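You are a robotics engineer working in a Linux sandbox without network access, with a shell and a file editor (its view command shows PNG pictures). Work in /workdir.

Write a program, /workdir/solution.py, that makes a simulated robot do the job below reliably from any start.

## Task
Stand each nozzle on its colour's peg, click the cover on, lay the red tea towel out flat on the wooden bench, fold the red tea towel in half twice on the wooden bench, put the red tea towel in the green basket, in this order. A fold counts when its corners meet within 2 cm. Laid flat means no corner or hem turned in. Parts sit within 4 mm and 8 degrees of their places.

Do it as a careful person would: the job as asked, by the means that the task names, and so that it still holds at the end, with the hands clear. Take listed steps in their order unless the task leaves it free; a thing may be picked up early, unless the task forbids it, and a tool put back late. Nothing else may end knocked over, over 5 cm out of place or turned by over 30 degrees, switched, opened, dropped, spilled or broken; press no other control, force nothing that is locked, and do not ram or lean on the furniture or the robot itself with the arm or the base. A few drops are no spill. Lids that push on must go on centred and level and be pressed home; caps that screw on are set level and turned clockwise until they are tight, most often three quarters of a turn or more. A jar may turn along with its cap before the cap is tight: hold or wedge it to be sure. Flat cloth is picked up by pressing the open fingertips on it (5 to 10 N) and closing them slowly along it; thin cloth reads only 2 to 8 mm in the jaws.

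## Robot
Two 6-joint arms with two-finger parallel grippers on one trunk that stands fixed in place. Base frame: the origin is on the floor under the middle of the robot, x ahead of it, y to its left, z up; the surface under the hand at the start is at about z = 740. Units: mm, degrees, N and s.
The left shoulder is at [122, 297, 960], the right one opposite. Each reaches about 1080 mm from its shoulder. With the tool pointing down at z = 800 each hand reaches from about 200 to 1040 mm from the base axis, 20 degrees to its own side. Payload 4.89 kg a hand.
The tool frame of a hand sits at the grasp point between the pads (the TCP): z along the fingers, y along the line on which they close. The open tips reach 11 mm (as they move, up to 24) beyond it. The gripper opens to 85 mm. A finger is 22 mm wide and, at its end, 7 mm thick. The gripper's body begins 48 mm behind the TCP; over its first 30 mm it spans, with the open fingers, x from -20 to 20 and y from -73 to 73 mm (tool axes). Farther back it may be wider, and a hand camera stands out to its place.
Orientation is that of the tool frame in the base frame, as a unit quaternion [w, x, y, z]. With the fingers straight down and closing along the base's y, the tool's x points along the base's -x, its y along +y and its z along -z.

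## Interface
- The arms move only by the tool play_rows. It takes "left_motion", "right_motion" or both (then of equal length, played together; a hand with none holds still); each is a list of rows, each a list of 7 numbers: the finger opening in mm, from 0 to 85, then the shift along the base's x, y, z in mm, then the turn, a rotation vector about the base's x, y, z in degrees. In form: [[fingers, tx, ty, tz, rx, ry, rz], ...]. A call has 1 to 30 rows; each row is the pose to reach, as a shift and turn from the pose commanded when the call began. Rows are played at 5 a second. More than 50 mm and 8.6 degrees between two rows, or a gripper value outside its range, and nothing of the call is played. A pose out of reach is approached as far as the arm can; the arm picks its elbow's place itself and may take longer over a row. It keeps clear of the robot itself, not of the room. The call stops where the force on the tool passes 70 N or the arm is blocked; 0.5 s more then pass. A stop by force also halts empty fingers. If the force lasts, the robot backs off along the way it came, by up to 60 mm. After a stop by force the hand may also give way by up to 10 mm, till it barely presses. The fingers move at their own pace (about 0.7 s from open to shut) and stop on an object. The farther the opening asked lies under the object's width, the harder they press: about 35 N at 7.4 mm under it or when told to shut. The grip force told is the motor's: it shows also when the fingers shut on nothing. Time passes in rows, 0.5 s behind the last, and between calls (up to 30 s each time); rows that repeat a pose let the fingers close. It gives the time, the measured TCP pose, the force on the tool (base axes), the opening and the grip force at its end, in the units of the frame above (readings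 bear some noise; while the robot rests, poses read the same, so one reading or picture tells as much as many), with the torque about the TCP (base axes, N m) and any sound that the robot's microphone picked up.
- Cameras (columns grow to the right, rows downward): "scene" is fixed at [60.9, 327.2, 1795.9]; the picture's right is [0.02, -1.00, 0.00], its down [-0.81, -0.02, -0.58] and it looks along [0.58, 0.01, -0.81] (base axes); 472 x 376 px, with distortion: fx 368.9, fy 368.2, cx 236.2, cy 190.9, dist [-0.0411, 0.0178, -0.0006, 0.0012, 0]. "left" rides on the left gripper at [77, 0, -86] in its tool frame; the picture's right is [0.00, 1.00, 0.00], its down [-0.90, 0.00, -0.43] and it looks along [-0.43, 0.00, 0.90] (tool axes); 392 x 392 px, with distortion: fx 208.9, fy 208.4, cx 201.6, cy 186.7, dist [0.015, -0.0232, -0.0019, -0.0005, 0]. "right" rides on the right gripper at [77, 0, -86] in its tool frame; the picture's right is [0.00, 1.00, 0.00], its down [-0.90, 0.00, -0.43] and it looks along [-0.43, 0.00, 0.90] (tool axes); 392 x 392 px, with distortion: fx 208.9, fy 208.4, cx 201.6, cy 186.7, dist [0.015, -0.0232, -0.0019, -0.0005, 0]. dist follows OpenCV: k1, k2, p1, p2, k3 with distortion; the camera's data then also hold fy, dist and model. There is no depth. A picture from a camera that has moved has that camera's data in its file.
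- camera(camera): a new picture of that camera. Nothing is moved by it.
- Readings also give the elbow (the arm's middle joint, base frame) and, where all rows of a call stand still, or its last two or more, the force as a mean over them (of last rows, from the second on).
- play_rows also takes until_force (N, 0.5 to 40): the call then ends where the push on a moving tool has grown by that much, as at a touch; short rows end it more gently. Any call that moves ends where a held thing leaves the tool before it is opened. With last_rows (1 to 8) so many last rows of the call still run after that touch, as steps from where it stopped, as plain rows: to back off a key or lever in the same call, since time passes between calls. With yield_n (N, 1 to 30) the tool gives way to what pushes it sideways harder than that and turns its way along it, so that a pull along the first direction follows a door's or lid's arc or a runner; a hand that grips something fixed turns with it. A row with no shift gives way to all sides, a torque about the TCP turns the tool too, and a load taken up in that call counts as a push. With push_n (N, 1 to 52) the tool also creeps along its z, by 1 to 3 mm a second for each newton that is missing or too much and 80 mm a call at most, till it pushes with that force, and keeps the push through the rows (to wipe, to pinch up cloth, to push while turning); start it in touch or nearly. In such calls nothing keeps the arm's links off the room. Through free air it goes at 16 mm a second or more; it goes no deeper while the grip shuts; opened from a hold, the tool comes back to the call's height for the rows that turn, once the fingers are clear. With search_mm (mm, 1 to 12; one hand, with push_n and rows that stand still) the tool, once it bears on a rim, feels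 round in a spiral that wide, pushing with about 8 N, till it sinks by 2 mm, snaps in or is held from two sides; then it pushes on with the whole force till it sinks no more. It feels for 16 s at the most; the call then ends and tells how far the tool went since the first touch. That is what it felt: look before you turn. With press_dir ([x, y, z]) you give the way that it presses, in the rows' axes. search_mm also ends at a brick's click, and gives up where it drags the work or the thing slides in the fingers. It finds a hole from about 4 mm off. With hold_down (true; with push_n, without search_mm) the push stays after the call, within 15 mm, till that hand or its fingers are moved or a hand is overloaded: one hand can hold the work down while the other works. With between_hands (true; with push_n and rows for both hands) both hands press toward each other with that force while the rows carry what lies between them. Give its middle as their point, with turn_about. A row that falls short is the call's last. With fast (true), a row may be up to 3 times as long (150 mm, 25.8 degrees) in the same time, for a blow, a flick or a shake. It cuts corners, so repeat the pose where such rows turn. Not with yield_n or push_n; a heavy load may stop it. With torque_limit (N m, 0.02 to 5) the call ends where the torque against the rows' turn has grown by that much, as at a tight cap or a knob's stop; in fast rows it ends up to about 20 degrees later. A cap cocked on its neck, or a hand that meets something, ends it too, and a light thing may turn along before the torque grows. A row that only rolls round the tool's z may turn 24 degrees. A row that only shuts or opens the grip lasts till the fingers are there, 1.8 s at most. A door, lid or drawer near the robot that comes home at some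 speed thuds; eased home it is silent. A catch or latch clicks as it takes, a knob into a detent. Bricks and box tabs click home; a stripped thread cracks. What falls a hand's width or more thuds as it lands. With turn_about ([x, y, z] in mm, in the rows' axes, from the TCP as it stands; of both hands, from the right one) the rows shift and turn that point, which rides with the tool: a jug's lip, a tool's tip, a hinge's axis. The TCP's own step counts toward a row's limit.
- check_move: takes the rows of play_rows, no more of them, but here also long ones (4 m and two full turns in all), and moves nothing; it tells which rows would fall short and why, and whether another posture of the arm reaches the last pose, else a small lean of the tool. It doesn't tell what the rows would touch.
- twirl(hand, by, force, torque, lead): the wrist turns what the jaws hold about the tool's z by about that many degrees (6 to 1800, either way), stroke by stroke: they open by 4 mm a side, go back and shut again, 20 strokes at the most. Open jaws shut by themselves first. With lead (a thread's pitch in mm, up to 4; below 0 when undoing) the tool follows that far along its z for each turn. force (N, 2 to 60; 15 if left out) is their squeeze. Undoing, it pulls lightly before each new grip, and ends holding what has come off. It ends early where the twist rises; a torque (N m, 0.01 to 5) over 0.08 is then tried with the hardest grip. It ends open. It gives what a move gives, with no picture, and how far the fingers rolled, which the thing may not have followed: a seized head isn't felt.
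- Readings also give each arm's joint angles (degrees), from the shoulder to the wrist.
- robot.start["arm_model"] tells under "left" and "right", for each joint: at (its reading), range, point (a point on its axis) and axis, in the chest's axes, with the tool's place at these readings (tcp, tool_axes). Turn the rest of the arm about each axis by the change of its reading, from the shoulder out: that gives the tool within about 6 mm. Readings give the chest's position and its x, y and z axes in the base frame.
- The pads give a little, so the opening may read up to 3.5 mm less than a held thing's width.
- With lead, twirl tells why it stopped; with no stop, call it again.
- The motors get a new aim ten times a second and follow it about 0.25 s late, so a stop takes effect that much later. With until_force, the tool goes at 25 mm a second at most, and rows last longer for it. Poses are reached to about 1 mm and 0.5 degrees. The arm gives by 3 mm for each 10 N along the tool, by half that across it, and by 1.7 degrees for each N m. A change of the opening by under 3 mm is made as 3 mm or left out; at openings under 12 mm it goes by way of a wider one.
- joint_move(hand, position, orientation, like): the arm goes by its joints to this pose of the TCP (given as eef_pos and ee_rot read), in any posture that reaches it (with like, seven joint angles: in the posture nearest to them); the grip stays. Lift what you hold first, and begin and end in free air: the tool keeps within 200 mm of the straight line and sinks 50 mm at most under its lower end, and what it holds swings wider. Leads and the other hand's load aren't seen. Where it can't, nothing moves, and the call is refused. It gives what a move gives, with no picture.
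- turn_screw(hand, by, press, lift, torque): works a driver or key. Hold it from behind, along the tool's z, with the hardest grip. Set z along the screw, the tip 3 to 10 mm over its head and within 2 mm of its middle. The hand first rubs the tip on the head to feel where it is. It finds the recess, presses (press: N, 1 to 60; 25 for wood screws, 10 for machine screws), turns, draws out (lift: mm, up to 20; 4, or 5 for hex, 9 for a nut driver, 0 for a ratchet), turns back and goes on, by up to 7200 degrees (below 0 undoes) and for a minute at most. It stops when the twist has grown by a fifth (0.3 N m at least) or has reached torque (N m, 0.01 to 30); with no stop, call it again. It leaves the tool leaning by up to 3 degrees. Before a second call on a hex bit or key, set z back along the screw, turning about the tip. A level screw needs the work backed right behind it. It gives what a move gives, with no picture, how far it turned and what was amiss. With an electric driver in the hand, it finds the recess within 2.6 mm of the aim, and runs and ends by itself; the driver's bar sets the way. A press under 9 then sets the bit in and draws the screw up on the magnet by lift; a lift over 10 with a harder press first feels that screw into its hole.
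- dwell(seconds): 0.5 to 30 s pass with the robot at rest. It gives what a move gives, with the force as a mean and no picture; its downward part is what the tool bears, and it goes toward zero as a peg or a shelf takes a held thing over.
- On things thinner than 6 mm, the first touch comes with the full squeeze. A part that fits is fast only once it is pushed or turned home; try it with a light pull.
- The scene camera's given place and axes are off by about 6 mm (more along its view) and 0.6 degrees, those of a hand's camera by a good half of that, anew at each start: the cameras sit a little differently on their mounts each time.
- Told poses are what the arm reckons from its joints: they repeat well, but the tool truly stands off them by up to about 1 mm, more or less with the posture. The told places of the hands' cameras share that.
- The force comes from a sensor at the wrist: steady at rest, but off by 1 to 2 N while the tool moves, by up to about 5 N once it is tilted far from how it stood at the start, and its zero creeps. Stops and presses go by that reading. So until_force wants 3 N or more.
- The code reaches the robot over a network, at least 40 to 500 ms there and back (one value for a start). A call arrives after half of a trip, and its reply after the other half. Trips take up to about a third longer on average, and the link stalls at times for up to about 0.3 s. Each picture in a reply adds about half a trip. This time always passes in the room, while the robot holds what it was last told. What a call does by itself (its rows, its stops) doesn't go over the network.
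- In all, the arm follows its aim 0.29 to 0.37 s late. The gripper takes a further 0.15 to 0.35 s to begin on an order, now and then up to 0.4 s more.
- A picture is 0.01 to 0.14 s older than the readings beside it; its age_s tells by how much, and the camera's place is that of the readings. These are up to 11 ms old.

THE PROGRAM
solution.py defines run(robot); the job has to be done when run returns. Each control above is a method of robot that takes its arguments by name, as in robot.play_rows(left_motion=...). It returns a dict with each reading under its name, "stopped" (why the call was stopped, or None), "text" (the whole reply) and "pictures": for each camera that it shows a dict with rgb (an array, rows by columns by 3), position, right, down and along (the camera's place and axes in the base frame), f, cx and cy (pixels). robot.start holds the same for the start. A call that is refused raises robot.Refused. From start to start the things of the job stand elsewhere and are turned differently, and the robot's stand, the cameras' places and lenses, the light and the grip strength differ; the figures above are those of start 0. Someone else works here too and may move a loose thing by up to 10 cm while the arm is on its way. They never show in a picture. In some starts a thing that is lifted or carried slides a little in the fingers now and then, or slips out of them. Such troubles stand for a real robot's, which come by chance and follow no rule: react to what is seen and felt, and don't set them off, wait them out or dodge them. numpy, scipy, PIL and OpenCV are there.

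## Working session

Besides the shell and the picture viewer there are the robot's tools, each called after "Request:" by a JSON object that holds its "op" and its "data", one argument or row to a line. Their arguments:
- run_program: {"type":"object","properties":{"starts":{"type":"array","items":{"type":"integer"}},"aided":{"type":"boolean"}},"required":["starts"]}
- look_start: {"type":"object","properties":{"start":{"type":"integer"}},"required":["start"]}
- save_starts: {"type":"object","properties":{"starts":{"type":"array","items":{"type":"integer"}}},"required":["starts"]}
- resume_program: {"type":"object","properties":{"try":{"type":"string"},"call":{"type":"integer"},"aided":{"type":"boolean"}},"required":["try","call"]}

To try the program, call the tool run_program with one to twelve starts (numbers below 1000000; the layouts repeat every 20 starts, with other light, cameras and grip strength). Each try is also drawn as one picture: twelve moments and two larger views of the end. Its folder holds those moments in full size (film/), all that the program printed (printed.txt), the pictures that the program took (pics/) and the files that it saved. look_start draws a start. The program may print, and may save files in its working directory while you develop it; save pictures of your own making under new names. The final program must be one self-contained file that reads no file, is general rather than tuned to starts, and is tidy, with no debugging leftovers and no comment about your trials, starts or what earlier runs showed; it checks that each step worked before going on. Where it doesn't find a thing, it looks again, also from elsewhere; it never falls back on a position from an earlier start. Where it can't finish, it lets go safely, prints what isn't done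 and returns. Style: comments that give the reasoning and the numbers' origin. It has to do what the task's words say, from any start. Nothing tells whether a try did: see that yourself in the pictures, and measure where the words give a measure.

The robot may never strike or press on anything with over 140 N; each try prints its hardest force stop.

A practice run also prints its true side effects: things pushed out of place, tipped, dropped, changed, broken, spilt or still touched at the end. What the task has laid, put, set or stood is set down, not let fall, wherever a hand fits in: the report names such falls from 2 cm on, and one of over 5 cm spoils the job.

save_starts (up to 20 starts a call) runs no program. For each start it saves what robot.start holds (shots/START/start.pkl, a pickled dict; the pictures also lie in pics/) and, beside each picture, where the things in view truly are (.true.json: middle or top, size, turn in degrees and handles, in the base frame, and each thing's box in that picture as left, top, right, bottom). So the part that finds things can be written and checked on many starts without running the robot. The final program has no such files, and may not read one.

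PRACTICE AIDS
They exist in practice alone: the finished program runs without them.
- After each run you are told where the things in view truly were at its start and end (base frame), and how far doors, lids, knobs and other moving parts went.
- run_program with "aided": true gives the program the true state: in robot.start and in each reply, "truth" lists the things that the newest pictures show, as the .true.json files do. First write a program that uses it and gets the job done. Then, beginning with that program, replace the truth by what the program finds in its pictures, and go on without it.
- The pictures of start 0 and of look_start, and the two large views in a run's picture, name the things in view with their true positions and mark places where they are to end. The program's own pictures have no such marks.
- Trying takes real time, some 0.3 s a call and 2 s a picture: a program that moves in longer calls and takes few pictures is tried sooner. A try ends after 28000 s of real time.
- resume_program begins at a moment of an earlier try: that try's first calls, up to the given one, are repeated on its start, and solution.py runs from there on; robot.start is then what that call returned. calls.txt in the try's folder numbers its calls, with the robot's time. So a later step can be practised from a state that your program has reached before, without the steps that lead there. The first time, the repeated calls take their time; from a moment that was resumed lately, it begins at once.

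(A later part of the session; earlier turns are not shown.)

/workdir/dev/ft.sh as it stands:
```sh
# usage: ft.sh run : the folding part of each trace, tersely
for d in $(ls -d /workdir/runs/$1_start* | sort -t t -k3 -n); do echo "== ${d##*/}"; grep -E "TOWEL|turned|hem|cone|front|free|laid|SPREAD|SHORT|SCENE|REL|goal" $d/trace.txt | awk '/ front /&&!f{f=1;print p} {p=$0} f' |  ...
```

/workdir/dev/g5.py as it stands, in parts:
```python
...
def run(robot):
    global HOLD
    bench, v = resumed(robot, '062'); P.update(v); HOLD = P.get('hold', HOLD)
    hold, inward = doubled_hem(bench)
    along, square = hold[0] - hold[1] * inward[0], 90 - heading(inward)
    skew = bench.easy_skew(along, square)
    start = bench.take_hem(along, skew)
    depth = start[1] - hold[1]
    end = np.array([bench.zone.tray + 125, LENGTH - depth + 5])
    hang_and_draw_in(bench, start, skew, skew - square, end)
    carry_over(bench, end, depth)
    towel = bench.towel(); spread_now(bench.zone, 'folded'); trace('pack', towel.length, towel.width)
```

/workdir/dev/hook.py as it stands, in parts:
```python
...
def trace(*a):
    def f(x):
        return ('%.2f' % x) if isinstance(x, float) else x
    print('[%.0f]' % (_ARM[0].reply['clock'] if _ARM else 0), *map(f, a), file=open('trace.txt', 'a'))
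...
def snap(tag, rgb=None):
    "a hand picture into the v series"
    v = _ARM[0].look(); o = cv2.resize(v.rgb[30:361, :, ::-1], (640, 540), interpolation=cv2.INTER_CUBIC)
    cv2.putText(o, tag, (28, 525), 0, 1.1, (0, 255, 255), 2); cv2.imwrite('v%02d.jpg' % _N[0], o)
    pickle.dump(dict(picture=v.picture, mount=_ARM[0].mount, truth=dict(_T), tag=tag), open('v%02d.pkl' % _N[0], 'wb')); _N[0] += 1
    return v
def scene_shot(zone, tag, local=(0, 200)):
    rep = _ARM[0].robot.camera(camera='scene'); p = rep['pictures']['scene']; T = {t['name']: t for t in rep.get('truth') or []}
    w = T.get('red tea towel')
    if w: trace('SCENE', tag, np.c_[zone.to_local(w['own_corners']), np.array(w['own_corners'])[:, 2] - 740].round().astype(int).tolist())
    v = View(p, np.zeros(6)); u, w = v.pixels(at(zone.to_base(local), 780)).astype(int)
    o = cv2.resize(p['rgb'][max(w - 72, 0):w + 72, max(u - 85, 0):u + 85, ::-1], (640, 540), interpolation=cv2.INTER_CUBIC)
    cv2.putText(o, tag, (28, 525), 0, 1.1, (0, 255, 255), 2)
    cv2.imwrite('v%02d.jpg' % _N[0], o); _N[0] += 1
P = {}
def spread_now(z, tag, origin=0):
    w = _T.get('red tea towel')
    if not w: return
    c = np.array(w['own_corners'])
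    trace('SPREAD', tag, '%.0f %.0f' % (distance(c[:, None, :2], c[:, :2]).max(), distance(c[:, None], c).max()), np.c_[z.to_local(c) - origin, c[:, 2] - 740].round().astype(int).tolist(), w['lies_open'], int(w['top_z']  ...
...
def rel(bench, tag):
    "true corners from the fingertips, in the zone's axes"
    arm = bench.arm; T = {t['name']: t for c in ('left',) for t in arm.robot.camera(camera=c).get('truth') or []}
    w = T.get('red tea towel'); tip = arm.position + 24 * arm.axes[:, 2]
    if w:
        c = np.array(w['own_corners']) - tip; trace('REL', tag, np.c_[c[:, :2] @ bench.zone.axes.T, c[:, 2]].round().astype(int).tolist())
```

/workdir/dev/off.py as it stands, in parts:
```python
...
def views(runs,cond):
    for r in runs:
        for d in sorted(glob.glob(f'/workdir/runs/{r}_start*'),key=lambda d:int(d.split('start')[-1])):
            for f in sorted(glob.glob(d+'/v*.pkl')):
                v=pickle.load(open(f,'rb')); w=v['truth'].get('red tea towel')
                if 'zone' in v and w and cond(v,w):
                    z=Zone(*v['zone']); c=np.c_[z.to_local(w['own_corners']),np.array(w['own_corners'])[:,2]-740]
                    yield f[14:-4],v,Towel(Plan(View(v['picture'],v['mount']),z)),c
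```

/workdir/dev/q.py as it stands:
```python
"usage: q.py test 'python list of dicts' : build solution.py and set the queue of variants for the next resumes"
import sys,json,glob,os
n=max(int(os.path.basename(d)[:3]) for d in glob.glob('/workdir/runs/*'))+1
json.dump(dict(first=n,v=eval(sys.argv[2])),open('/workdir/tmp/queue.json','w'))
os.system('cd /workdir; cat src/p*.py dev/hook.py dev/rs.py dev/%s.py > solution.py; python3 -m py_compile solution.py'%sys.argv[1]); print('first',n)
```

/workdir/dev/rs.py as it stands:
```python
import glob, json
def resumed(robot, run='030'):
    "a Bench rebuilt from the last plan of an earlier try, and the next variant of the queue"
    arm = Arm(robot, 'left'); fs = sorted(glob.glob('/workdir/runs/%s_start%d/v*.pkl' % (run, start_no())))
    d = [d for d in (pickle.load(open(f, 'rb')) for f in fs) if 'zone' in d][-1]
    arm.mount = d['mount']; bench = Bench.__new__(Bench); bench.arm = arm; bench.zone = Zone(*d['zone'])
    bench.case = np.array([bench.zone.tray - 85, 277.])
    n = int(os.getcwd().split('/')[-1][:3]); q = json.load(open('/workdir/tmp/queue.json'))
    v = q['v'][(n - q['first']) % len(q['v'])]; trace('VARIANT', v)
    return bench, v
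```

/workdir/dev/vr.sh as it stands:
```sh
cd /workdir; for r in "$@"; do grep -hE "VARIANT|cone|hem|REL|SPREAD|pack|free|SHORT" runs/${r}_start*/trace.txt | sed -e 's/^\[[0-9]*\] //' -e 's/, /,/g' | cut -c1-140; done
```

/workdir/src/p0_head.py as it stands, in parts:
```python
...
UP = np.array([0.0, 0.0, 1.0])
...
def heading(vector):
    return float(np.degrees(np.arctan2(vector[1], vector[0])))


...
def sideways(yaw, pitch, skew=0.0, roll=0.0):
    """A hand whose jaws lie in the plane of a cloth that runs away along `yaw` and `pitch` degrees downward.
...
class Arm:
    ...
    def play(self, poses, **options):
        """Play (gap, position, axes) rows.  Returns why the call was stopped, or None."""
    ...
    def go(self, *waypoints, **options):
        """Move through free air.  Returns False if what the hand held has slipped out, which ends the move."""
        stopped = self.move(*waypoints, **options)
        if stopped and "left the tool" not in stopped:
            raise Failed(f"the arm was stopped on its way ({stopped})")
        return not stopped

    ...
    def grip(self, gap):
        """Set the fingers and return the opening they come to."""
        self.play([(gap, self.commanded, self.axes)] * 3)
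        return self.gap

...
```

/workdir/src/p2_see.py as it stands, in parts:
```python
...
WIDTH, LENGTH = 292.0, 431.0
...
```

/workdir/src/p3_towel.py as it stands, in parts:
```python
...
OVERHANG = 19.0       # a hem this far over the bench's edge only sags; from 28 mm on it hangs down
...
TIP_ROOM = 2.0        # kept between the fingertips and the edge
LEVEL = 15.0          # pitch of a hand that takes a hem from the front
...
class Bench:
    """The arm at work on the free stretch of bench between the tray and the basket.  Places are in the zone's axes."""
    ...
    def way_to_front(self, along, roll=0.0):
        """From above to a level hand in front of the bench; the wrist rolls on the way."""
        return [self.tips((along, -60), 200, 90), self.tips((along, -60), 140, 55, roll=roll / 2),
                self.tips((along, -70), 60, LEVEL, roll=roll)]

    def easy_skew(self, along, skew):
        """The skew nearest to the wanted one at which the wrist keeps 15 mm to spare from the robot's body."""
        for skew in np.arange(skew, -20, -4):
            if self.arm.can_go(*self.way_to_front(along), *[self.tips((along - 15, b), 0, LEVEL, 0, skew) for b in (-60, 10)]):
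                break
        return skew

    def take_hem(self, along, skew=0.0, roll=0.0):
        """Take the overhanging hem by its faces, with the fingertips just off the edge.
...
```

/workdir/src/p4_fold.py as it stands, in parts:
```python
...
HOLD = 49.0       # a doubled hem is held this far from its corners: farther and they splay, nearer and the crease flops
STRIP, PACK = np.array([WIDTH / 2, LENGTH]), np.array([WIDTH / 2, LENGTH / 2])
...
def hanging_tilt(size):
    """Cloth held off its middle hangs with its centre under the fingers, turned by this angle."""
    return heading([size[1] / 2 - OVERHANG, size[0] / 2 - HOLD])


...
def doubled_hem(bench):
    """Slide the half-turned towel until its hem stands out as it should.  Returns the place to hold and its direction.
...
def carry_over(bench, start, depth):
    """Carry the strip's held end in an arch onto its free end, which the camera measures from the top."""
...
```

View /workdir/tmp/a.png

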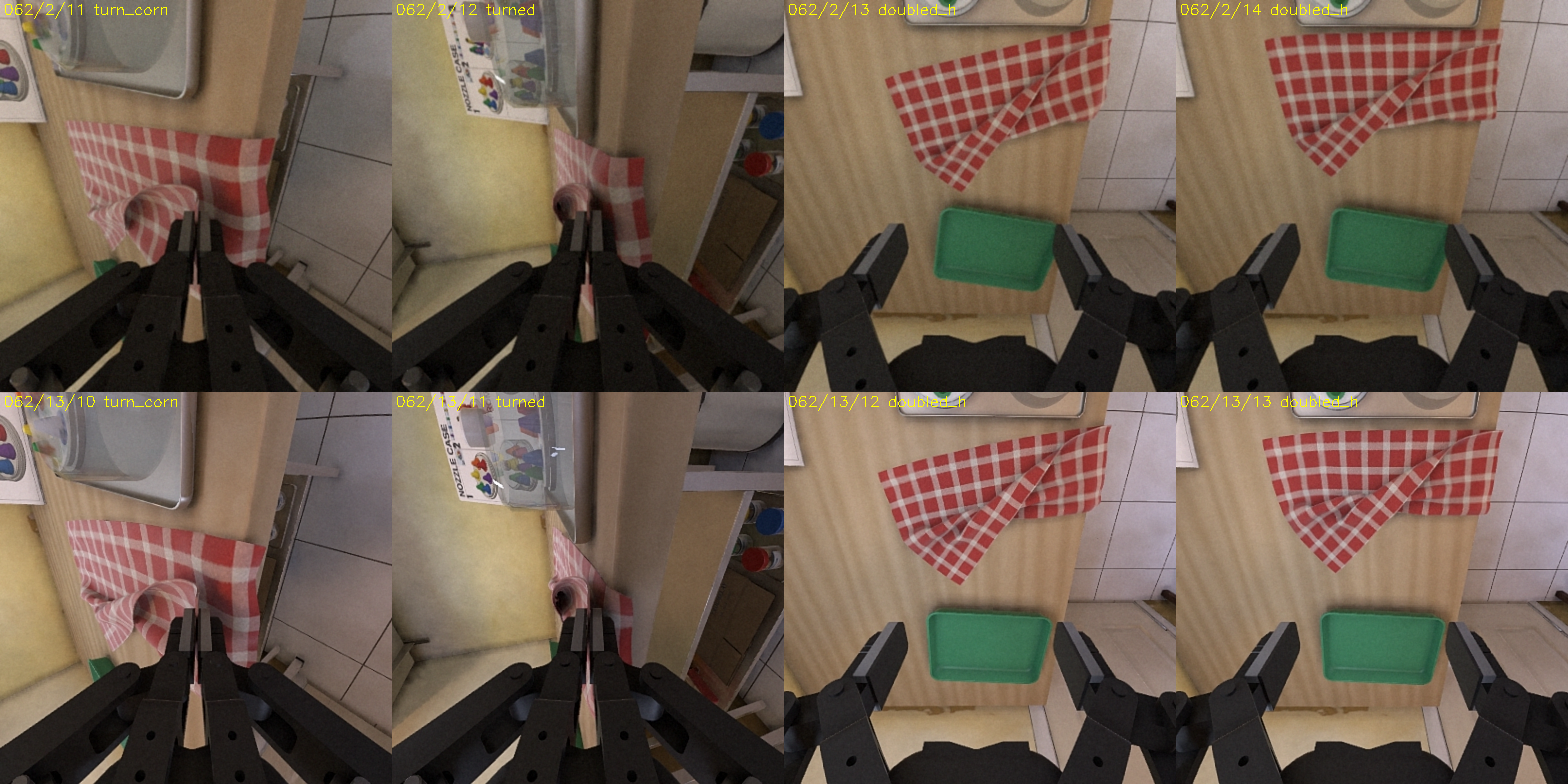

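```bash
cd /workdir && cat > dev/tab.py <<'EOF'
"usage: tab.py run... : offsets top-bottom through the fold"
import sys,glob,re,numpy as np,ast
for r in sys.argv[1:]:
  for d in sorted(glob.glob(f'/workdir/runs/{r}_start*'),key=lambda s:int(s.split('start')[-1])):
    try: L=open(d+'/trace.txt').read().split('\n')
    except: continue
    o=[]; f=lambda v:'%d,%d'%tuple(v[:2])
    cones=[]
    for l in L:
        m=re.search(r'\[\[.*?\]\]',l)
        if 'SPREAD held' in l:
            c=np.array(ast.literal_eval(m[0])); o.append('held %s b%d'%(f(c[3]-c[2]),c[2,1]))
        if 'doubled_h' in l and '] [' in l and 'TOWEL' in l:
            m2=re.search(r'(\[\[.*?\]\]) (\[.*?\])',l); c=np.array(ast.literal_eval(m2[1])); z=ast.literal_eval(m2[2])
            o.append('| %s z%d/%d b%d'%(f(c[3]-c[2]),z[2],z[3],c[2,1]))
        if 'REL drawn' in l:
            c=np.array(ast.literal_eval(m[0])); o.append('|| e %s c2 %s c3 %s'%(f(c[0]-c[1]),f(c[2]),f(c[3])))
        if 'SPREAD folded' in l or 'SPREAD END' in l: o.append('=%s/%s'%tuple(l.split()[3:5]))
    print(d.split('/')[-1].replace('_start','/'),*o)
EOF
python3 dev/tab.py 056 062
```

```text
056/0 held 27,2 b-13 | 23,-4 z-12/6 b-13 | 24,0 z-3/9 b-10 || e -1,-3 c2 -49,4 c3 -15,0 =30/37 =40/43
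056/1 held 3,1 b-17 | 2,-9 z-10/10 b-18 | -1,-3 z-1/14 b-12 || e -6,-2 c2 -44,17 c3 -46,23 =11/18 =12/17
056/2 held 3,-3 b-14 | 9,-12 z-10/14 b-14 | 6,-8 z-2/14 b-10 || e -41,21 c2 -45,6 c3 -36,24 =48/48 =43/46
056/3 held 3,2 b-18 | 2,-6 z-14/9 b-18 | 1,2 z-5/13 b-15 || e -5,0 c2 -47,9 c3 -46,21 =9/14
056/5 held 7,-9 b-11 | 1,-10 z-11/5 b-11 | 1,-7 z-5/7 b-11 || e -7,0 c2 -48,7 c3 -43,23 =11/28 =33/51
056/9 held 6,0 b-14 | 5,-9 z-12/4 b-14 | 5,-7 z-9/6 b-11 || e -11,5 c2 -40,-9 c3 -28,23 =25/26 =14/29
056/11 held 0,-2 b-15 | 5,-14 z-15/6 b-15 | 2,-6 z-7/13 b-13 || e -6,-2 c2 -42,-2 c3 -44,21 =12/19 =15/18
056/13 held 4,-1 b-9 | 0,-6 z-11/6 b-10 | -1,-5 z-9/7 b-8 || e -51,24 c2 -25,3 c3 -35,27 =58/58 =61/61
056/16 held 7,-4 b-10 | 9,-7 z-5/12 b-10 || e 5,-4 c2 -41,5 c3 -43,19 =20/20 =19/21
056/19 held 4,-4 b-16 | 10,-9 z-11/9 b-15 | 7,-2 z0/13 b-12 || e -2,-3 c2 -47,14 c3 -42,19 =8/18 =12/18
062/0 held 6,-2 b-11 | 14,-5 z-6/18 b-11 | 14,-3 z-7/19 b-13 || e 0,-4 c2 -52,16 c3 -39,20 =15/21 =22/27
062/1 held 0,3 b-11 | 8,4 z-2/20 b-13 | 8,3 z-5/20 b-14 || e 7,-7 c2 -47,6 c3 -43,15 =14/21 =15/17
062/2 held 25,1 b-12 | 24,4 z-11/5 b-12 | 26,10 z-10/12 b-13 || e 43,-15 c2 -44,19 c3 -23,10 =46/46 =46/46
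062/3 held 7,5 b-17 | 11,9 z-13/13 b-18 | 8,14 z-10/13 b-17 || e -76,1 c2 -24,-6 c3 -34,19 =92/92
062/5 held 5,-5 b-11 | 9,-4 z-9/16 b-12 | 10,-4 z-10/16 b-12 || e -4,3 c2 -45,20 c3 -35,23 =13/17 =18/21
062/9 held 22,2 b-15 | 23,6 z-11/9 b-16 | 23,16 z-5/14 b-16 | 22,17 z-4/13 b-15 || e 208,-52 c2 -42,18 c3 -114,-106 =318/321
062/11 held -3,-3 b-11 | 4,-3 z-12/8 b-16 | 3,0 z-11/11 b-14 || e 7,-5 c2 -43,-4 c3 -38,20 =25/35 =29/35
062/13 held -3,5 b-11 | 0,4 z-9/13 b-10 | 0,6 z-8/12 b-13 || e 6,-8 c2 -20,-25 c3 -39,18 =37/37 =36/37
062/16 held 6,-1 b-9 | 11,-1 z-1/17 b-9 | 12,-1 z-4/17 b-12 || e 3,-2 c2 -47,16 c3 -35,18 =12/17 =17/22
062/19 held 16,-9 b-10 | 13,-3 z-12/2 b-9 | 14,2 z-10/10 b-13 | 14,4 z-7/10 b-13 || e 34,-13 c2 -50,13 c3 -36,15 =35/35 =33/35
```

```bash
cd /workdir && cat > dev/g6.py <<'EOF'
def run(robot):
    global HOLD
    bench, v = resumed(robot, '062'); P.update(v); HOLD = P.get('hold', HOLD)
    hold, inward = doubled_hem(bench)
    along, square = hold[0] - hold[1] * inward[0], 90 - heading(inward)
    skew = bench.easy_skew(along, square)
    start = bench.take_hem(along, skew)
    depth = start[1] - hold[1]
    end = np.array([bench.zone.tray + 80 + HOLD, LENGTH - depth + 5])
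    tips, lane, tilt, askew = bench.tips, end[0], hanging_tilt(STRIP), skew - square
    lift = [tips(start + [0, 8], 30, LEVEL, 0, skew), tips(start + [0, 33], 100, LEVEL, 0, askew)]
    lift += [tips((lane, inward), height, pitch, 0, askew + tilt * share)
             for inward, height, pitch, share in [(60, 280, 30, 0.5), (40, LENGTH + 44, 55, 1), (-50, LENGTH + 44, 90, 1)]]
    draw = [tips((lane, inward), 40, 90, 0, askew + tilt) for inward in (-50, 20)]
    draw += [tips((lane, inward), height, 90, tilt) for inward, height in [(100, 30), (end[1] - 30, 30), (end[1], 12)]]
    bench.arm.go(*lift, step=25, rest=8); snap('hang'); rel(bench, 'hang'); scene_shot(bench.zone, 'hang', (0, -50))
    bench.arm.go(*draw, step=20, rest=5); rel(bench, 'drawn')
    bench.arm.grip(30); bench.arm.go((bench.arm.commanded + 80 * UP, None))
    towel = bench.towel(); spread_now(bench.zone, 'strip')
EOF
python3 dev/q.py g6 "[dict(hold=115)]"
```

```text
first 65
```

Request:
{"op": "resume_program", "data": {
  "try": "062_start2",
  "call": 100,
  "aided": true
}}

```text
start 2: the program ran to its end; ended at 283 s after 18 calls; force stops 0; side effects: none; picture: runs/065_start2/film.png
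truly, at the start (base frame, mm): red piping nozzle middle [477.0, 339.0, 766.0], turned -135.0 degrees; orange piping nozzle middle [368.0, 363.0, 766.0], turned -135.0 degrees; yellow piping nozzle middle [544.0, 272.0, 766.0], turned -135.0 degrees; green piping nozzle middle [410.0, 406.0, 766.0], turned -135.0 degrees; blue piping nozzle middle [502.0, 229.0, 766.0], turned -135.0 degrees; purple piping nozzle middle [435.0, 296.0, 766.0], turned -135.0 degrees; case cover middle [504.0, 476.0, 784.0], turned -135.0 degrees; red tea towel middle [741.0, 601.0, 759.0], its own corners [[838.0, 602.0, 741.0], [822.0, 529.0, 741.0], [622.0, 643.0, 741.0], [749.0, 747.0, 741.0]], 26% lying open; wooden bench top [890.0, 468.0, 740.0], turned -135.0 degrees; towel basket top [915.0, 792.0, 744.0], turned -145.0 degrees; nozzle tray middle [511.0, 373.0, 746.0], turned -135.0 degrees; nozzle case middle [614.0, 366.0, 765.0], turned -135.0 degrees; nozzle leaflet middle [868.0, 74.0, 873.0], turned -138.0 degrees
truly, at the end (base frame, mm): red piping nozzle middle [477.0, 339.0, 766.0], turned -135.0 degrees; orange piping nozzle middle [368.0, 363.0, 766.0], turned -135.0 degrees; yellow piping nozzle middle [544.0, 272.0, 766.0], turned -135.0 degrees; green piping nozzle middle [410.0, 406.0, 766.0], turned -135.0 degrees; blue piping nozzle middle [502.0, 229.0, 766.0], turned -135.0 degrees; purple piping nozzle middle [435.0, 296.0, 766.0], turned -135.0 degrees; case cover middle [504.0, 476.0, 784.0], turned -135.0 degrees; red tea towel middle [781.0, 607.0, 744.0], its own corners [[601.0, 747.0, 741.0], [640.0, 765.0, 750.0], [919.0, 517.0, 747.0], [858.0, 400.0, 741.0]], 44% lying open; wooden bench top [890.0, 468.0, 740.0], turned -135.0 degrees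; towel basket top [950.0, 826.0, 744.0], turned -146.0 degrees; nozzle case middle [614.0, 366.0, 765.0], turned -135.0 degrees
```

Request:
{"op": "resume_program", "data": {
  "try": "062_start13",
  "call": 87,
  "aided": true
}}

```text
start 13: the program ran to its end; ended at 248 s after 18 calls; force stops 0; side effects: none; picture: runs/066_start13/film.png
truly, at the start (base frame, mm): red piping nozzle middle [513.0, 303.0, 766.0], turned -135.0 degrees; orange piping nozzle middle [403.0, 328.0, 766.0], turned -135.0 degrees; yellow piping nozzle middle [580.0, 236.0, 766.0], turned -135.0 degrees; green piping nozzle middle [445.0, 371.0, 766.0], turned -135.0 degrees; blue piping nozzle middle [537.0, 194.0, 766.0], turned -135.0 degrees; purple piping nozzle middle [470.0, 261.0, 766.0], turned -135.0 degrees; case cover middle [540.0, 441.0, 784.0], turned -135.0 degrees; red tea towel middle [777.0, 566.0, 759.0], its own corners [[874.0, 567.0, 741.0], [857.0, 493.0, 741.0], [657.0, 608.0, 741.0], [785.0, 712.0, 741.0]], 26% lying open; wooden bench top [925.0, 433.0, 740.0], turned -135.0 degrees; towel basket top [1006.0, 792.0, 744.0], turned -139.0 degrees; nozzle leaflet middle [853.0, 34.0, 873.0], turned -138.0 degrees; nozzle tray middle [547.0, 337.0, 746.0], turned -135.0 degrees; nozzle case middle [650.0, 330.0, 765.0], turned -135.0 degrees
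truly, at the end (base frame, mm): red piping nozzle middle [513.0, 303.0, 766.0], turned -135.0 degrees; orange piping nozzle middle [403.0, 328.0, 766.0], turned -135.0 degrees; yellow piping nozzle middle [580.0, 236.0, 766.0], turned -135.0 degrees; green piping nozzle middle [445.0, 371.0, 766.0], turned -135.0 degrees; blue piping nozzle middle [537.0, 194.0, 766.0], turned -135.0 degrees; purple piping nozzle middle [470.0, 261.0, 766.0], turned -135.0 degrees; case cover middle [540.0, 441.0, 784.0], turned -135.0 degrees; red tea towel middle [805.0, 579.0, 743.0], its own corners [[608.0, 704.0, 736.0], [700.0, 764.0, 747.0], [955.0, 446.0, 752.0], [873.0, 459.0, 748.0]], 48% lying open; wooden bench top [925.0, 433.0, 740.0], turned -135.0 degrees; towel basket top [1006.0, 792.0, 744.0], turned -139.0 degrees; nozzle case middle [650.0, 330.0, 765.0], turned -135.0 degrees
```

```bash
cd /workdir && sh dev/vr.sh 065 066; cat dev/pics.py | head -20; python3 dev/pics.py 0.6 065/2:1-3 066/13:1-3
```

```text
VARIANT {'hold': 115}
cone [-173.4  413.2] [ 1.5 57.3] [-70.6 -20.6] -2.01
hem -71.12 3.10 [-2.3 -3.7  3.3]
REL hang [[-51,27,-427],[-78,28,-419],[31,-42,-30],[-16,-55,-24]]
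REL drawn [[-21,-420,-11],[20,-405,-2],[42,-34,-4],[-16,-32,40]]
SPREAD strip 432 432 [[-1,-3,1],[39,12,10],[59,385,7],[-67,424,1]] 0.44 26
VARIANT {'hold': 115}
cone [-162.5  413.6] [ 1.5 57.3] [-56.3 -20.4] 1.71
hem -56.80 3.20 [-3.1 -1.7  5.7]
REL hang [[-63,15,-431],[-50,5,-427],[12,-56,-21],[-44,-14,-68]]
REL drawn [[-46,-433,-15],[63,-410,-5],[19,-8,-7],[-33,-71,-5]]
SPREAD strip 432 433 [[-27,-15,-4],[81,7,7],[36,412,12],[-13,345,8]] 0.48 32
"usage: pics.py scale run/start:first-last ... : rows of v pictures"
import sys,glob,cv2,numpy as np,os
sc=float(sys.argv[1]); rows=[]
for it in sys.argv[2:]:
    d,r=it.split(':'); run,st=d.split('/'); ims=[]
    idx=[i for part in r.split(',') for i in range(int(part.split('-')[0]),int(part.split('-')[-1])+1)]
    for i in idx:
        f=f'/workdir/runs/{run}_start{st}/v{i:02d}.jpg'
        if os.path.exists(f):
            im=cv2.resize(cv2.imread(f),(640,540)); cv2.putText(im,f'{d}/{i}',(5,34),0,1.2,(255,255,0),3); ims.append(cv2.resize(im,None,fx=sc,fy=sc,interpolation=cv2.INTER_AREA))
    rows.append(ims)
h,w=rows[0][0].shape[:2]; M=np.zeros((h*len(rows),w*max(map(len,rows)),3),np.uint8)
for y,r in enumerate(rows):
    for x,i in enumerate(r): M[y*h:y*h+h,x*w:x*w+w]=i
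cv2.imwrite('/workdir/tmp/a.png',M); print(M.shape)
(648, 1152, 3)
```

View /workdir/tmp/a.png

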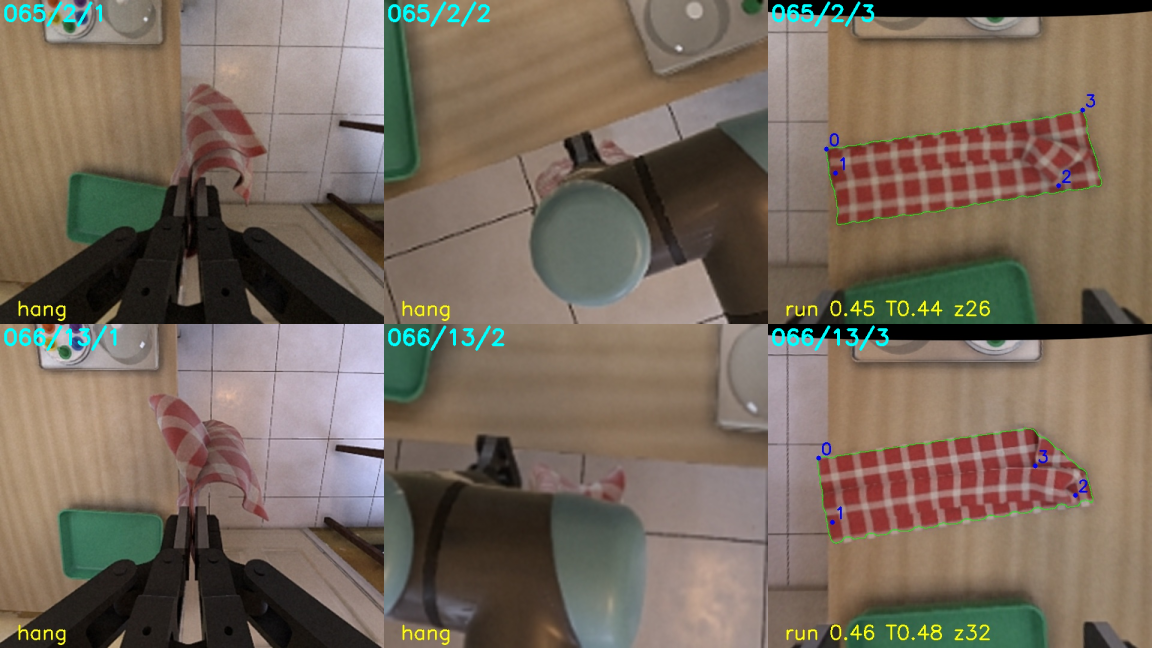

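```bash
cd /workdir && cat dev/calls.py; python3 dev/calls.py 056 cone -1; sed -i "s/resumed(robot, '062')/resumed(robot, os.environ.get('X') or json.load(open('\/workdir\/tmp\/queue.json'))['v'][0].get('run','062'))/" dev/g6.py; python3 dev/q.py g6 "[dict(hold=27)]"
```

```text
"usage: calls.py run pattern [nth] : the call number at which the nth matching trace line was written"
import sys,glob,re
for d in sorted(glob.glob(f'/workdir/runs/{sys.argv[1]}_start*'),key=lambda d:int(d.split('start')[-1])):
    L=[l for l in open(d+'/trace.txt') if re.search(sys.argv[2],l)]; k=int(sys.argv[3]) if len(sys.argv)>3 else 0
    if len(L)<=max(k,0): continue
    t=float(L[k][1:L[k].index(']')]); C=[l.split() for l in open(d+'/calls.txt')]
    c=[x for x in C if x[3]=='play_rows' and float(x[1])<t+0.6][-1]; print(d.split('/')[-1],c[0],c[1])
056_start0 87 207.2
056_start1 82 185.5
056_start2 99 222.7
056_start3 87 215.7
056_start5 85 195.9
056_start9 92 191.6
056_start11 92 196.3
056_start13 92 207.8
056_start16 87 191.4
056_start19 159 352.6
first 67
```

Request:
{"op": "resume_program", "data": {
  "try": "062_start19",
  "call": 94,
  "aided": true
}}

```text
start 19: the program ran to its end; ended at 244 s after 18 calls; force stops 0; side effects: none; picture: runs/067_start19/film.png
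truly, at the start (base frame, mm): red piping nozzle middle [548.0, 127.0, 766.0], turned -135.0 degrees; orange piping nozzle middle [438.0, 151.0, 766.0], turned -135.0 degrees; yellow piping nozzle middle [615.0, 59.0, 766.0], turned -135.0 degrees; green piping nozzle middle [481.0, 194.0, 766.0], turned -135.0 degrees; blue piping nozzle middle [573.0, 17.0, 766.0], turned -135.0 degrees; purple piping nozzle middle [506.0, 84.0, 766.0], turned -135.0 degrees; case cover middle [575.0, 264.0, 784.0], turned -135.0 degrees; red tea towel middle [812.0, 389.0, 759.0], its own corners [[909.0, 390.0, 741.0], [893.0, 317.0, 741.0], [693.0, 431.0, 741.0], [820.0, 535.0, 741.0]], 26% lying open; wooden bench top [960.0, 256.0, 740.0], turned -135.0 degrees; towel basket top [970.0, 573.0, 744.0], turned -129.0 degrees; nozzle leaflet middle [905.0, -156.0, 873.0], turned -140.0 degrees; nozzle tray middle [582.0, 161.0, 746.0], turned -135.0 degrees; nozzle case middle [685.0, 153.0, 765.0], turned -135.0 degrees
truly, at the end (base frame, mm): red piping nozzle middle [548.0, 127.0, 766.0], turned -135.0 degrees; orange piping nozzle middle [438.0, 151.0, 766.0], turned -135.0 degrees; yellow piping nozzle middle [615.0, 59.0, 766.0], turned -135.0 degrees; green piping nozzle middle [481.0, 194.0, 766.0], turned -135.0 degrees; blue piping nozzle middle [573.0, 17.0, 766.0], turned -135.0 degrees; purple piping nozzle middle [506.0, 84.0, 766.0], turned -135.0 degrees; case cover middle [575.0, 264.0, 784.0], turned -135.0 degrees; red tea towel middle [769.0, 333.0, 745.0], its own corners [[567.0, 416.0, 741.0], [554.0, 393.0, 741.0], [912.0, 150.0, 753.0], [921.0, 161.0, 741.0]], 47% lying open; wooden bench top [960.0, 256.0, 740.0], turned -135.0 degrees; towel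 basket top [1001.0, 603.0, 744.0], turned -130.0 degrees; nozzle case middle [685.0, 153.0, 765.0], turned -135.0 degrees
```

Request:
{"op": "resume_program", "data": {
  "try": "062_start13",
  "call": 87,
  "aided": true
}}

```text
start 13: the program ran to its end; ended at 244 s after 18 calls; force stops 0; side effects: none; picture: runs/068_start13/film.png
truly, at the start (base frame, mm): red piping nozzle middle [513.0, 303.0, 766.0], turned -135.0 degrees; orange piping nozzle middle [403.0, 328.0, 766.0], turned -135.0 degrees; yellow piping nozzle middle [580.0, 236.0, 766.0], turned -135.0 degrees; green piping nozzle middle [445.0, 371.0, 766.0], turned -135.0 degrees; blue piping nozzle middle [537.0, 194.0, 766.0], turned -135.0 degrees; purple piping nozzle middle [470.0, 261.0, 766.0], turned -135.0 degrees; case cover middle [540.0, 441.0, 784.0], turned -135.0 degrees; red tea towel middle [777.0, 566.0, 759.0], its own corners [[874.0, 567.0, 741.0], [857.0, 493.0, 741.0], [657.0, 608.0, 741.0], [785.0, 712.0, 741.0]], 26% lying open; wooden bench top [925.0, 433.0, 740.0], turned -135.0 degrees; towel basket top [1006.0, 792.0, 744.0], turned -139.0 degrees; nozzle leaflet middle [853.0, 34.0, 873.0], turned -138.0 degrees; nozzle tray middle [547.0, 337.0, 746.0], turned -135.0 degrees; nozzle case middle [650.0, 330.0, 765.0], turned -135.0 degrees
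truly, at the end (base frame, mm): red piping nozzle middle [513.0, 303.0, 766.0], turned -135.0 degrees; orange piping nozzle middle [403.0, 328.0, 766.0], turned -135.0 degrees; yellow piping nozzle middle [580.0, 236.0, 766.0], turned -135.0 degrees; green piping nozzle middle [445.0, 371.0, 766.0], turned -135.0 degrees; blue piping nozzle middle [537.0, 194.0, 766.0], turned -135.0 degrees; purple piping nozzle middle [470.0, 261.0, 766.0], turned -135.0 degrees; case cover middle [540.0, 441.0, 784.0], turned -135.0 degrees; red tea towel middle [750.0, 521.0, 744.0], its own corners [[540.0, 608.0, 741.0], [540.0, 584.0, 741.0], [884.0, 343.0, 755.0], [885.0, 338.0, 741.0]], 48% lying open; wooden bench top [925.0, 433.0, 740.0], turned -135.0 degrees; towel basket top [1006.0, 792.0, 744.0], turned -139.0 degrees; nozzle case middle [650.0, 330.0, 765.0], turned -135.0 degrees
```

```bash
cd /workdir && sh dev/vr.sh 067 068; python3 dev/pics.py 0.6 067/19:1,3 068/13:1,3
```

```text
VARIANT {'hold': 27}
cone [-160.7  415.5] [ 2.9 57.2] [-149.9  -16.6] 4.61
hem -149.89 3.20 [-1.2 -1.6  4.9]
REL hang [[-19,43,-425],[-64,12,-411],[-32,-3,5],[-19,0,0]]
REL drawn [[-81,-414,-11],[-107,-407,-11],[-29,4,12],[-17,5,4]]
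SPREAD strip 436 436 [[-151,7,1],[-176,14,1],[-96,439,13],[-81,438,1]] 0.47 31
VARIANT {'hold': 27}
cone [-162.5  413.6] [ 1.5 57.3] [-144.2  -18.1] 1.71
hem -144.71 3.60 [-4.1 -0.3  3.5]
REL hang [[-26,28,-425],[-43,41,-410],[-13,0,8],[-26,3,-2]]
REL drawn [[-73,-415,-11],[-91,-399,-11],[-10,2,11],[-23,9,3]]
SPREAD strip 438 438 [[-143,4,1],[-160,21,1],[-87,435,15],[-90,439,1]] 0.48 39
(648, 768, 3)
```

View /workdir/tmp/a.png

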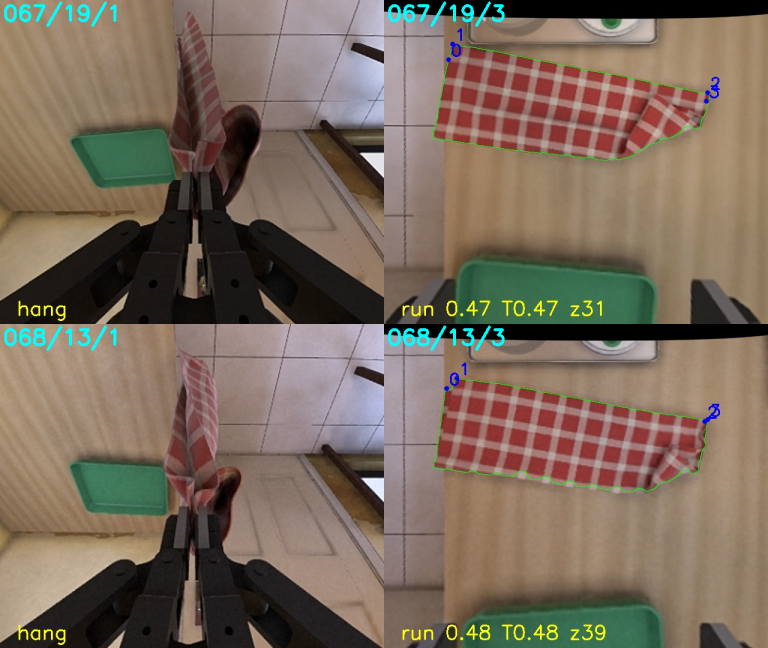

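```bash
cd /workdir && cat > dev/tab2.py <<'EOF'
import sys,glob,re,numpy as np,ast
num=lambda s:np.array([float(x) for x in re.findall(r'-?\d+\.?\d*',s)])
for r in sys.argv[1:]:
  for d in sorted(glob.glob(f'/workdir/runs/{r}_start*'),key=lambda s:int(s.split('start')[-1])):
    L=open(d+'/trace.txt').read().split('\n')
    i=[k for k,l in enumerate(L) if 'turned' in l][0]
    T=[l for l in L[:i] if 'TOWEL' in l]; fr=num([l for l in L[:i] if 'front' in l][-1])[1:]
    g=lambda l:(lambda m:np.c_[np.array(ast.literal_eval(m[1])),ast.literal_eval(m[2])])(re.search(r'(\[\[.*?\]\]) (\[.*?\])',l))
    pre,hov=g(T[-2]),g(T[-1]); v=num(L[i])[1:]; skew,mir,cor=v[0],v[1:3],v[3:5]
    held=np.array(ast.literal_eval(re.search(r'\[\[.*?\]\]',L[i+1])[0])); tips=cor+mir+[1,0]
    print(d.split('/')[-1],'pre3',pre[3],'est',fr[2:],'mir',mir,'| hover2',hov[2],'seen',cor,'| held3-tips',(held[3]-[*tips,14]).round(),'held2',held[2], [l for l in L[:i] if ' hem ' in l][-1].split()[3])
EOF
python3 dev/tab2.py 062 056
```

```text
062_start0 pre3 [143 -18  -7] est [148.7 -15.9] mir [20.  13.9] | hover2 [-167  -11   -5] seen [-163.8  -13.4] | held3-tips [-19. -14.   5.] held2 [-168  -11   -5] 2.10
062_start1 pre3 [140 -13  -1] est [139.1 -15.1] mir [20.  13.1] | hover2 [-165  -11    2] seen [-165.1  -11.4] | held3-tips [-24. -10.   3.] held2 [-168  -11    0] 1.60
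062_start2 pre3 [151 -12  -9] est [152.8 -17.1] mir [20.  15.1] | hover2 [-170  -13   -8] seen [-169.4  -15.6] | held3-tips [-21. -10.   4.] held2 [-194  -12  -11] 1.70
062_start3 pre3 [146 -14  -4] est [145.4 -17. ] mir [20. 15.] | hover2 [-170  -13   -4] seen [-168.6  -14.9] | held3-tips [-24. -12.   3.] held2 [-179  -17  -11] 2.00
062_start5 pre3 [146 -12  -9] est [147.6 -16.9] mir [20.  14.9] | hover2 [-156  -12   -9] seen [-153.7  -15.5] | held3-tips [-20. -15.   4.] held2 [-158  -11  -10] 1.90
062_start9 pre3 [144 -13  -8] est [145.4 -17.9] mir [20.  15.9] | hover2 [-175  -16   -8] seen [-178.1  -15.6] | held3-tips [-21. -13.   4.] held2 [-200  -15  -12] 2.00
062_start11 pre3 [138 -15  -8] est [138.9 -17. ] mir [20. 15.] | hover2 [-193  -11   -6] seen [-195.5  -13.9] | held3-tips [-22. -15.   4.] held2 [-194  -11   -6] 2.40
062_start13 pre3 [147 -10  -2] est [146.8 -14.8] mir [20.  12.8] | hover2 [-172  -11   -7] seen [-174.8  -12.4] | held3-tips [-23.  -6.   2.] held2 [-174  -11   -8] 1.60
062_start16 pre3 [137 -10 -10] est [138.8 -15.9] mir [20.  13.9] | hover2 [-175  -10   -2] seen [-174.9  -13.7] | held3-tips [-20. -10.   4.] held2 [-180   -9   -2] 1.60
062_start19 pre3 [137 -14 -10] est [137.2 -16.9] mir [20.  14.9] | hover2 [-179  -11   -8] seen [-176.3  -16.9] | held3-tips [-23. -17.   4.] held2 [-194  -10  -12] 1.90
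056_start0 pre3 [116 -11   1] est [140.5 -16. ] mir [20. 14.] | hover2 [-168  -13  -11] seen [-165.8  -16. ] | held3-tips [ 4. -9.  3.] held2 [-168  -13  -11] 2.80
056_start1 pre3 [148 -15  -8] est [146.9 -17. ] mir [20. 15.] | hover2 [-160  -16  -11] seen [-159.1  -18.5] | held3-tips [-20. -12.   4.] held2 [-161  -17   -9] 2.40
056_start2 pre3 [146 -12  -9] est [147.7 -16. ] mir [20. 14.] | hover2 [-163  -13  -11] seen [-162.6  -18.2] | held3-tips [-19. -13.   4.] held2 [-164  -14   -9] 1.70
056_start3 pre3 [151 -13 -10] est [149.8 -18. ] mir [20. 16.] | hover2 [-157  -16  -12] seen [-155.6  -18.3] | held3-tips [-19. -14.   3.] held2 [-157  -18  -11] 2.40
056_start5 pre3 [146 -15  -1] est [148.2 -14.9] mir [20.  12.9] | hover2 [-162  -11  -11] seen [-159.5  -19.1] | held3-tips [-16. -14.   3.] held2 [-162  -11  -10] 1.90
056_start9 pre3 [147 -13 -11] est [150.8 -17.7] mir [20.  15.7] | hover2 [-161  -14   -9] seen [-159.7  -16.6] | held3-tips [-15. -13.   3.] held2 [-160  -14  -10] 2.00
056_start11 pre3 [147 -14  -8] est [147.7 -18. ] mir [20. 16.] | hover2 [-161  -15  -10] seen [-161.3  -19.4] | held3-tips [-22. -14.   4.] held2 [-162  -15  -10] 2.00
056_start13 pre3 [149 -12 -10] est [152.6 -17.1] mir [20.  15.1] | hover2 [-158   -9   -9] seen [-155.8  -15.2] | held3-tips [-19. -10.   3.] held2 [-158   -9   -9] 1.60
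056_start16 pre3 [142 -13 -10] est [145.5 -17.1] mir [20.  15.1] | hover2 [-177  -10   -5] seen [-176.5  -16. ] | held3-tips [-16. -13.   5.] held2 [-178  -10   -4] 1.60
056_start19 pre3 [142 -14  -7] est [142.  -15.8] mir [20.  13.8] | hover2 [-175  -17   -9] seen [-173.1  -19.7] | held3-tips [-19. -14.   3.] held2 [-175  -16  -10] 1.90
```

```bash
cd /workdir && cat > dev/g7.py <<'EOF'
def take_hem(self, along, skew=0.0, roll=0.0):
    arm, spot = self.arm, np.array([along, -TIP_ROOM - 11 * abs(np.sin(np.radians(skew)))])
    arm.go(*self.way_to_front(along, roll), gap=60, rest=0)
    arm.go(*[self.tips(spot - [0, back], 0, LEVEL, 0, skew, roll) for back in (65, 0)], step=20)
    if P.get('scoop'):
        h, pitch, r = P['scoop']
        arm.play([(gap, arm.commanded, arm.axes) for gap in (45, 40, 40)])
        arm.go(self.tips(spot, 16 + h, pitch, 0, skew, r), step=6); rel(self, 'scooped')
        arm.play([(gap, *self.tips(spot, h + max(gap / 2 - 4, 0), pitch, 0, skew, r)) for gap in (34, 28, 22, 16, 10, 0, 0, 0)])
    else:
        arm.play([(gap, arm.commanded, arm.axes) for gap in (45, 30, 20, 10, 0, 0, 0)])
    trace("hem", along, arm.gap, arm.force)
    return spot
Bench.take_hem = take_hem

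def hang_and_draw_in(bench, start, skew, askew, end):
    tips, lane, tilt = bench.tips, end[0], hanging_tilt(STRIP)
    rel(bench, 'held')
    lift = [tips(start + [0, 8], 30, LEVEL, 0, skew), tips(start + [0, 33], 100, LEVEL, 0, askew)]
    if P.get('wipe'):
        r, h = P['wipe']
        bench.arm.go(tips(start + [0, 8], 30, LEVEL, 0, skew), tips(start + [0, 30], 45, 30, 0, skew), tips(start + [5, 30], h + 12, 30, 0, skew, r),
                     tips(start + [35, 30], h, 30, 0, skew, r), step=10); rel(bench, 'wiped'); snap('wiped')
        lift = [tips(start + [35, 40], 100, LEVEL, 0, askew, r)]
    lift += [tips((lane, inward), height, pitch, 0, askew)
             for inward, height, pitch in [(60, 280, 30), (40, LENGTH + 24, 55), (-50, LENGTH + 24, 90)]]
    draw = [tips((lane, inward), 40, 90, 0, askew) for inward in (-50, 20)]
    draw += [tips((lane, inward), height, 90, tilt) for inward, height in [(100, 30), (end[1] - 30, 30), (end[1], 12)]]
    bench.arm.go(*lift, step=25, rest=3); rel(bench, 'hang')
    bench.arm.go(*draw, step=20, rest=5); rel(bench, 'drawn')

def run(robot):
    global HOLD, OVERHANG
    bench, v = resumed(robot, '062'); P.update(v); HOLD = P.get('hold', HOLD); OVERHANG = P.get('over', OVERHANG)
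    hold, inward = doubled_hem(bench)
    along, square = hold[0] - hold[1] * inward[0], 90 - heading(inward)
    skew = bench.easy_skew(along, square)
    start = bench.take_hem(along, skew)
    depth = start[1] - hold[1]
    end = np.array([bench.zone.tray + 125, LENGTH - depth + 5])
    hang_and_draw_in(bench, start, skew, skew - square, end)
    carry_over(bench, end, depth)
    towel = bench.towel(); spread_now(bench.zone, 'folded'); trace('pack', towel.length, towel.width)
EOF
python3 - <<'EOF'
exec(open('/workdir/src/p0_head.py').read())
# which roll lowers the near (-a) side?  zone: inward heading -45, along heading 45
A=sideways(-45,15,0,30); print(A[:,0]@[.707,.707,0],A[2,0])
EOF
python3 dev/q.py g7 "[dict(scoop=(8,15,0)),dict(scoop=(8,15,0)),dict(over=14),dict(over=14)]"
```

```text
-0.8658946240738534 -0.482962913144534
first 69
```

Request:
{"op": "resume_program", "data": {
  "try": "062_start13",
  "call": 87,
  "aided": true
}}

```text
start 13: the program ran to its end; ended at 252 s after 24 calls; force stops 0; side effects: none; picture: runs/069_start13/film.png
truly, at the start (base frame, mm): red piping nozzle middle [513.0, 303.0, 766.0], turned -135.0 degrees; orange piping nozzle middle [403.0, 328.0, 766.0], turned -135.0 degrees; yellow piping nozzle middle [580.0, 236.0, 766.0], turned -135.0 degrees; green piping nozzle middle [445.0, 371.0, 766.0], turned -135.0 degrees; blue piping nozzle middle [537.0, 194.0, 766.0], turned -135.0 degrees; purple piping nozzle middle [470.0, 261.0, 766.0], turned -135.0 degrees; case cover middle [540.0, 441.0, 784.0], turned -135.0 degrees; red tea towel middle [777.0, 566.0, 759.0], its own corners [[874.0, 567.0, 741.0], [857.0, 493.0, 741.0], [657.0, 608.0, 741.0], [785.0, 712.0, 741.0]],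 26% lying open; wooden bench top [925.0, 433.0, 740.0], turned -135.0 degrees; towel basket top [1006.0, 792.0, 744.0], turned -139.0 degrees; nozzle leaflet middle [853.0, 34.0, 873.0], turned -138.0 degrees; nozzle tray middle [547.0, 337.0, 746.0], turned -135.0 degrees; nozzle case middle [650.0, 330.0, 765.0], turned -135.0 degrees
truly, at the end (base frame, mm): red piping nozzle middle [513.0, 303.0, 766.0], turned -135.0 degrees; orange piping nozzle middle [403.0, 328.0, 766.0], turned -135.0 degrees; yellow piping nozzle middle [580.0, 236.0, 766.0], turned -135.0 degrees; green piping nozzle middle [445.0, 371.0, 766.0], turned -135.0 degrees; blue piping nozzle middle [537.0, 194.0, 766.0], turned -135.0 degrees; purple piping nozzle middle [470.0, 261.0, 766.0], turned -135.0 degrees; case cover middle [540.0, 441.0, 784.0], turned -135.0 degrees; red tea towel middle [679.0, 603.0, 744.0], its own corners [[550.0, 624.0, 741.0], [553.0, 621.0, 743.0], [565.0, 620.0, 753.0], [566.0, 618.0, 759.0]], 26% lying open; wooden bench top [925.0, 433.0, 740.0], turned -135.0 degrees; towel basket top [1006.0, 792.0, 744.0], turned -139.0 degrees; nozzle case middle [650.0, 330.0, 765.0], turned -135.0 degrees
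```

Request:
{"op": "resume_program", "data": {
  "try": "062_start11",
  "call": 103,
  "aided": true
}}

```text
start 11: the program ran to its end; ended at 272 s after 24 calls; force stops 0; side effects: towel basket was pushed out of place; picture: runs/070_start11/film.png
truly, at the start (base frame, mm): red piping nozzle middle [583.0, 233.0, 766.0], turned -135.0 degrees; orange piping nozzle middle [474.0, 257.0, 766.0], turned -135.0 degrees; yellow piping nozzle middle [651.0, 165.0, 766.0], turned -135.0 degrees; green piping nozzle middle [516.0, 300.0, 766.0], turned -135.0 degrees; blue piping nozzle middle [608.0, 123.0, 766.0], turned -135.0 degrees; purple piping nozzle middle [541.0, 190.0, 766.0], turned -135.0 degrees; case cover middle [610.0, 370.0, 784.0], turned -135.0 degrees; red tea towel middle [846.0, 495.0, 759.0], its own corners [[944.0, 497.0, 741.0], [928.0, 422.0, 741.0], [731.0, 543.0, 741.0], [847.0, 643.0, 741.0]], 26% lying open; wooden bench top [996.0, 362.0, 740.0], turned -135.0 degrees; towel basket top [1039.0, 665.0, 744.0], turned -111.0 degrees; nozzle tray middle [617.0, 267.0, 746.0], turned -135.0 degrees; nozzle case middle [721.0, 260.0, 765.0], turned -135.0 degrees
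truly, at the end (base frame, mm): red piping nozzle middle [583.0, 233.0, 766.0], turned -135.0 degrees; orange piping nozzle middle [474.0, 257.0, 766.0], turned -135.0 degrees; yellow piping nozzle middle [651.0, 165.0, 766.0], turned -135.0 degrees; green piping nozzle middle [516.0, 300.0, 766.0], turned -135.0 degrees; blue piping nozzle middle [608.0, 123.0, 766.0], turned -135.0 degrees; purple piping nozzle middle [541.0, 190.0, 766.0], turned -135.0 degrees; case cover middle [610.0, 370.0, 784.0], turned -135.0 degrees; red tea towel middle [753.0, 527.0, 745.0], its own corners [[626.0, 548.0, 742.0], [624.0, 543.0, 742.0], [632.0, 537.0, 744.0], [639.0, 538.0, 757.0]], 26% lying open; wooden bench top [996.0, 362.0, 740.0], turned -135.0 degrees; towel basket top [1093.0, 719.0, 744.0], turned -111.0 degrees; nozzle case middle [721.0, 260.0, 765.0], turned -135.0 degrees
```

Request:
{"op": "resume_program", "data": {
  "try": "062_start13",
  "call": 87,
  "aided": true
}}

```text
start 13: the program ran to its end; ended at 258 s after 26 calls; force stops 0; side effects: none; picture: runs/071_start13/film.png
truly, at the start (base frame, mm): red piping nozzle middle [513.0, 303.0, 766.0], turned -135.0 degrees; orange piping nozzle middle [403.0, 328.0, 766.0], turned -135.0 degrees; yellow piping nozzle middle [580.0, 236.0, 766.0], turned -135.0 degrees; green piping nozzle middle [445.0, 371.0, 766.0], turned -135.0 degrees; blue piping nozzle middle [537.0, 194.0, 766.0], turned -135.0 degrees; purple piping nozzle middle [470.0, 261.0, 766.0], turned -135.0 degrees; case cover middle [540.0, 441.0, 784.0], turned -135.0 degrees; red tea towel middle [777.0, 566.0, 759.0], its own corners [[874.0, 567.0, 741.0], [857.0, 493.0, 741.0], [657.0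, 608.0, 741.0], [785.0, 712.0, 741.0]], 26% lying open; wooden bench top [925.0, 433.0, 740.0], turned -135.0 degrees; towel basket top [1006.0, 792.0, 744.0], turned -139.0 degrees; nozzle leaflet middle [853.0, 34.0, 873.0], turned -138.0 degrees; nozzle tray middle [547.0, 337.0, 746.0], turned -135.0 degrees; nozzle case middle [650.0, 330.0, 765.0], turned -135.0 degrees
truly, at the end (base frame, mm): red piping nozzle middle [513.0, 303.0, 766.0], turned -135.0 degrees; orange piping nozzle middle [403.0, 328.0, 766.0], turned -135.0 degrees; yellow piping nozzle middle [580.0, 236.0, 766.0], turned -135.0 degrees; green piping nozzle middle [445.0, 371.0, 766.0], turned -135.0 degrees; blue piping nozzle middle [537.0, 194.0, 766.0], turned -135.0 degrees; purple piping nozzle middle [470.0, 261.0, 766.0], turned -135.0 degrees; case cover middle [540.0, 441.0, 784.0], turned -135.0 degrees; red tea towel middle [674.0, 593.0, 745.0], its own corners [[550.0, 612.0, 741.0], [549.0, 604.0, 742.0], [549.0, 612.0, 748.0], [555.0, 607.0, 753.0]], 26% lying open; wooden bench top [925.0, 433.0, 740.0], turned -135.0 degrees; towel basket top [1006.0, 792.0, 744.0], turned -139.0 degrees; nozzle case middle [650.0, 330.0, 765.0], turned -135.0 degrees
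```

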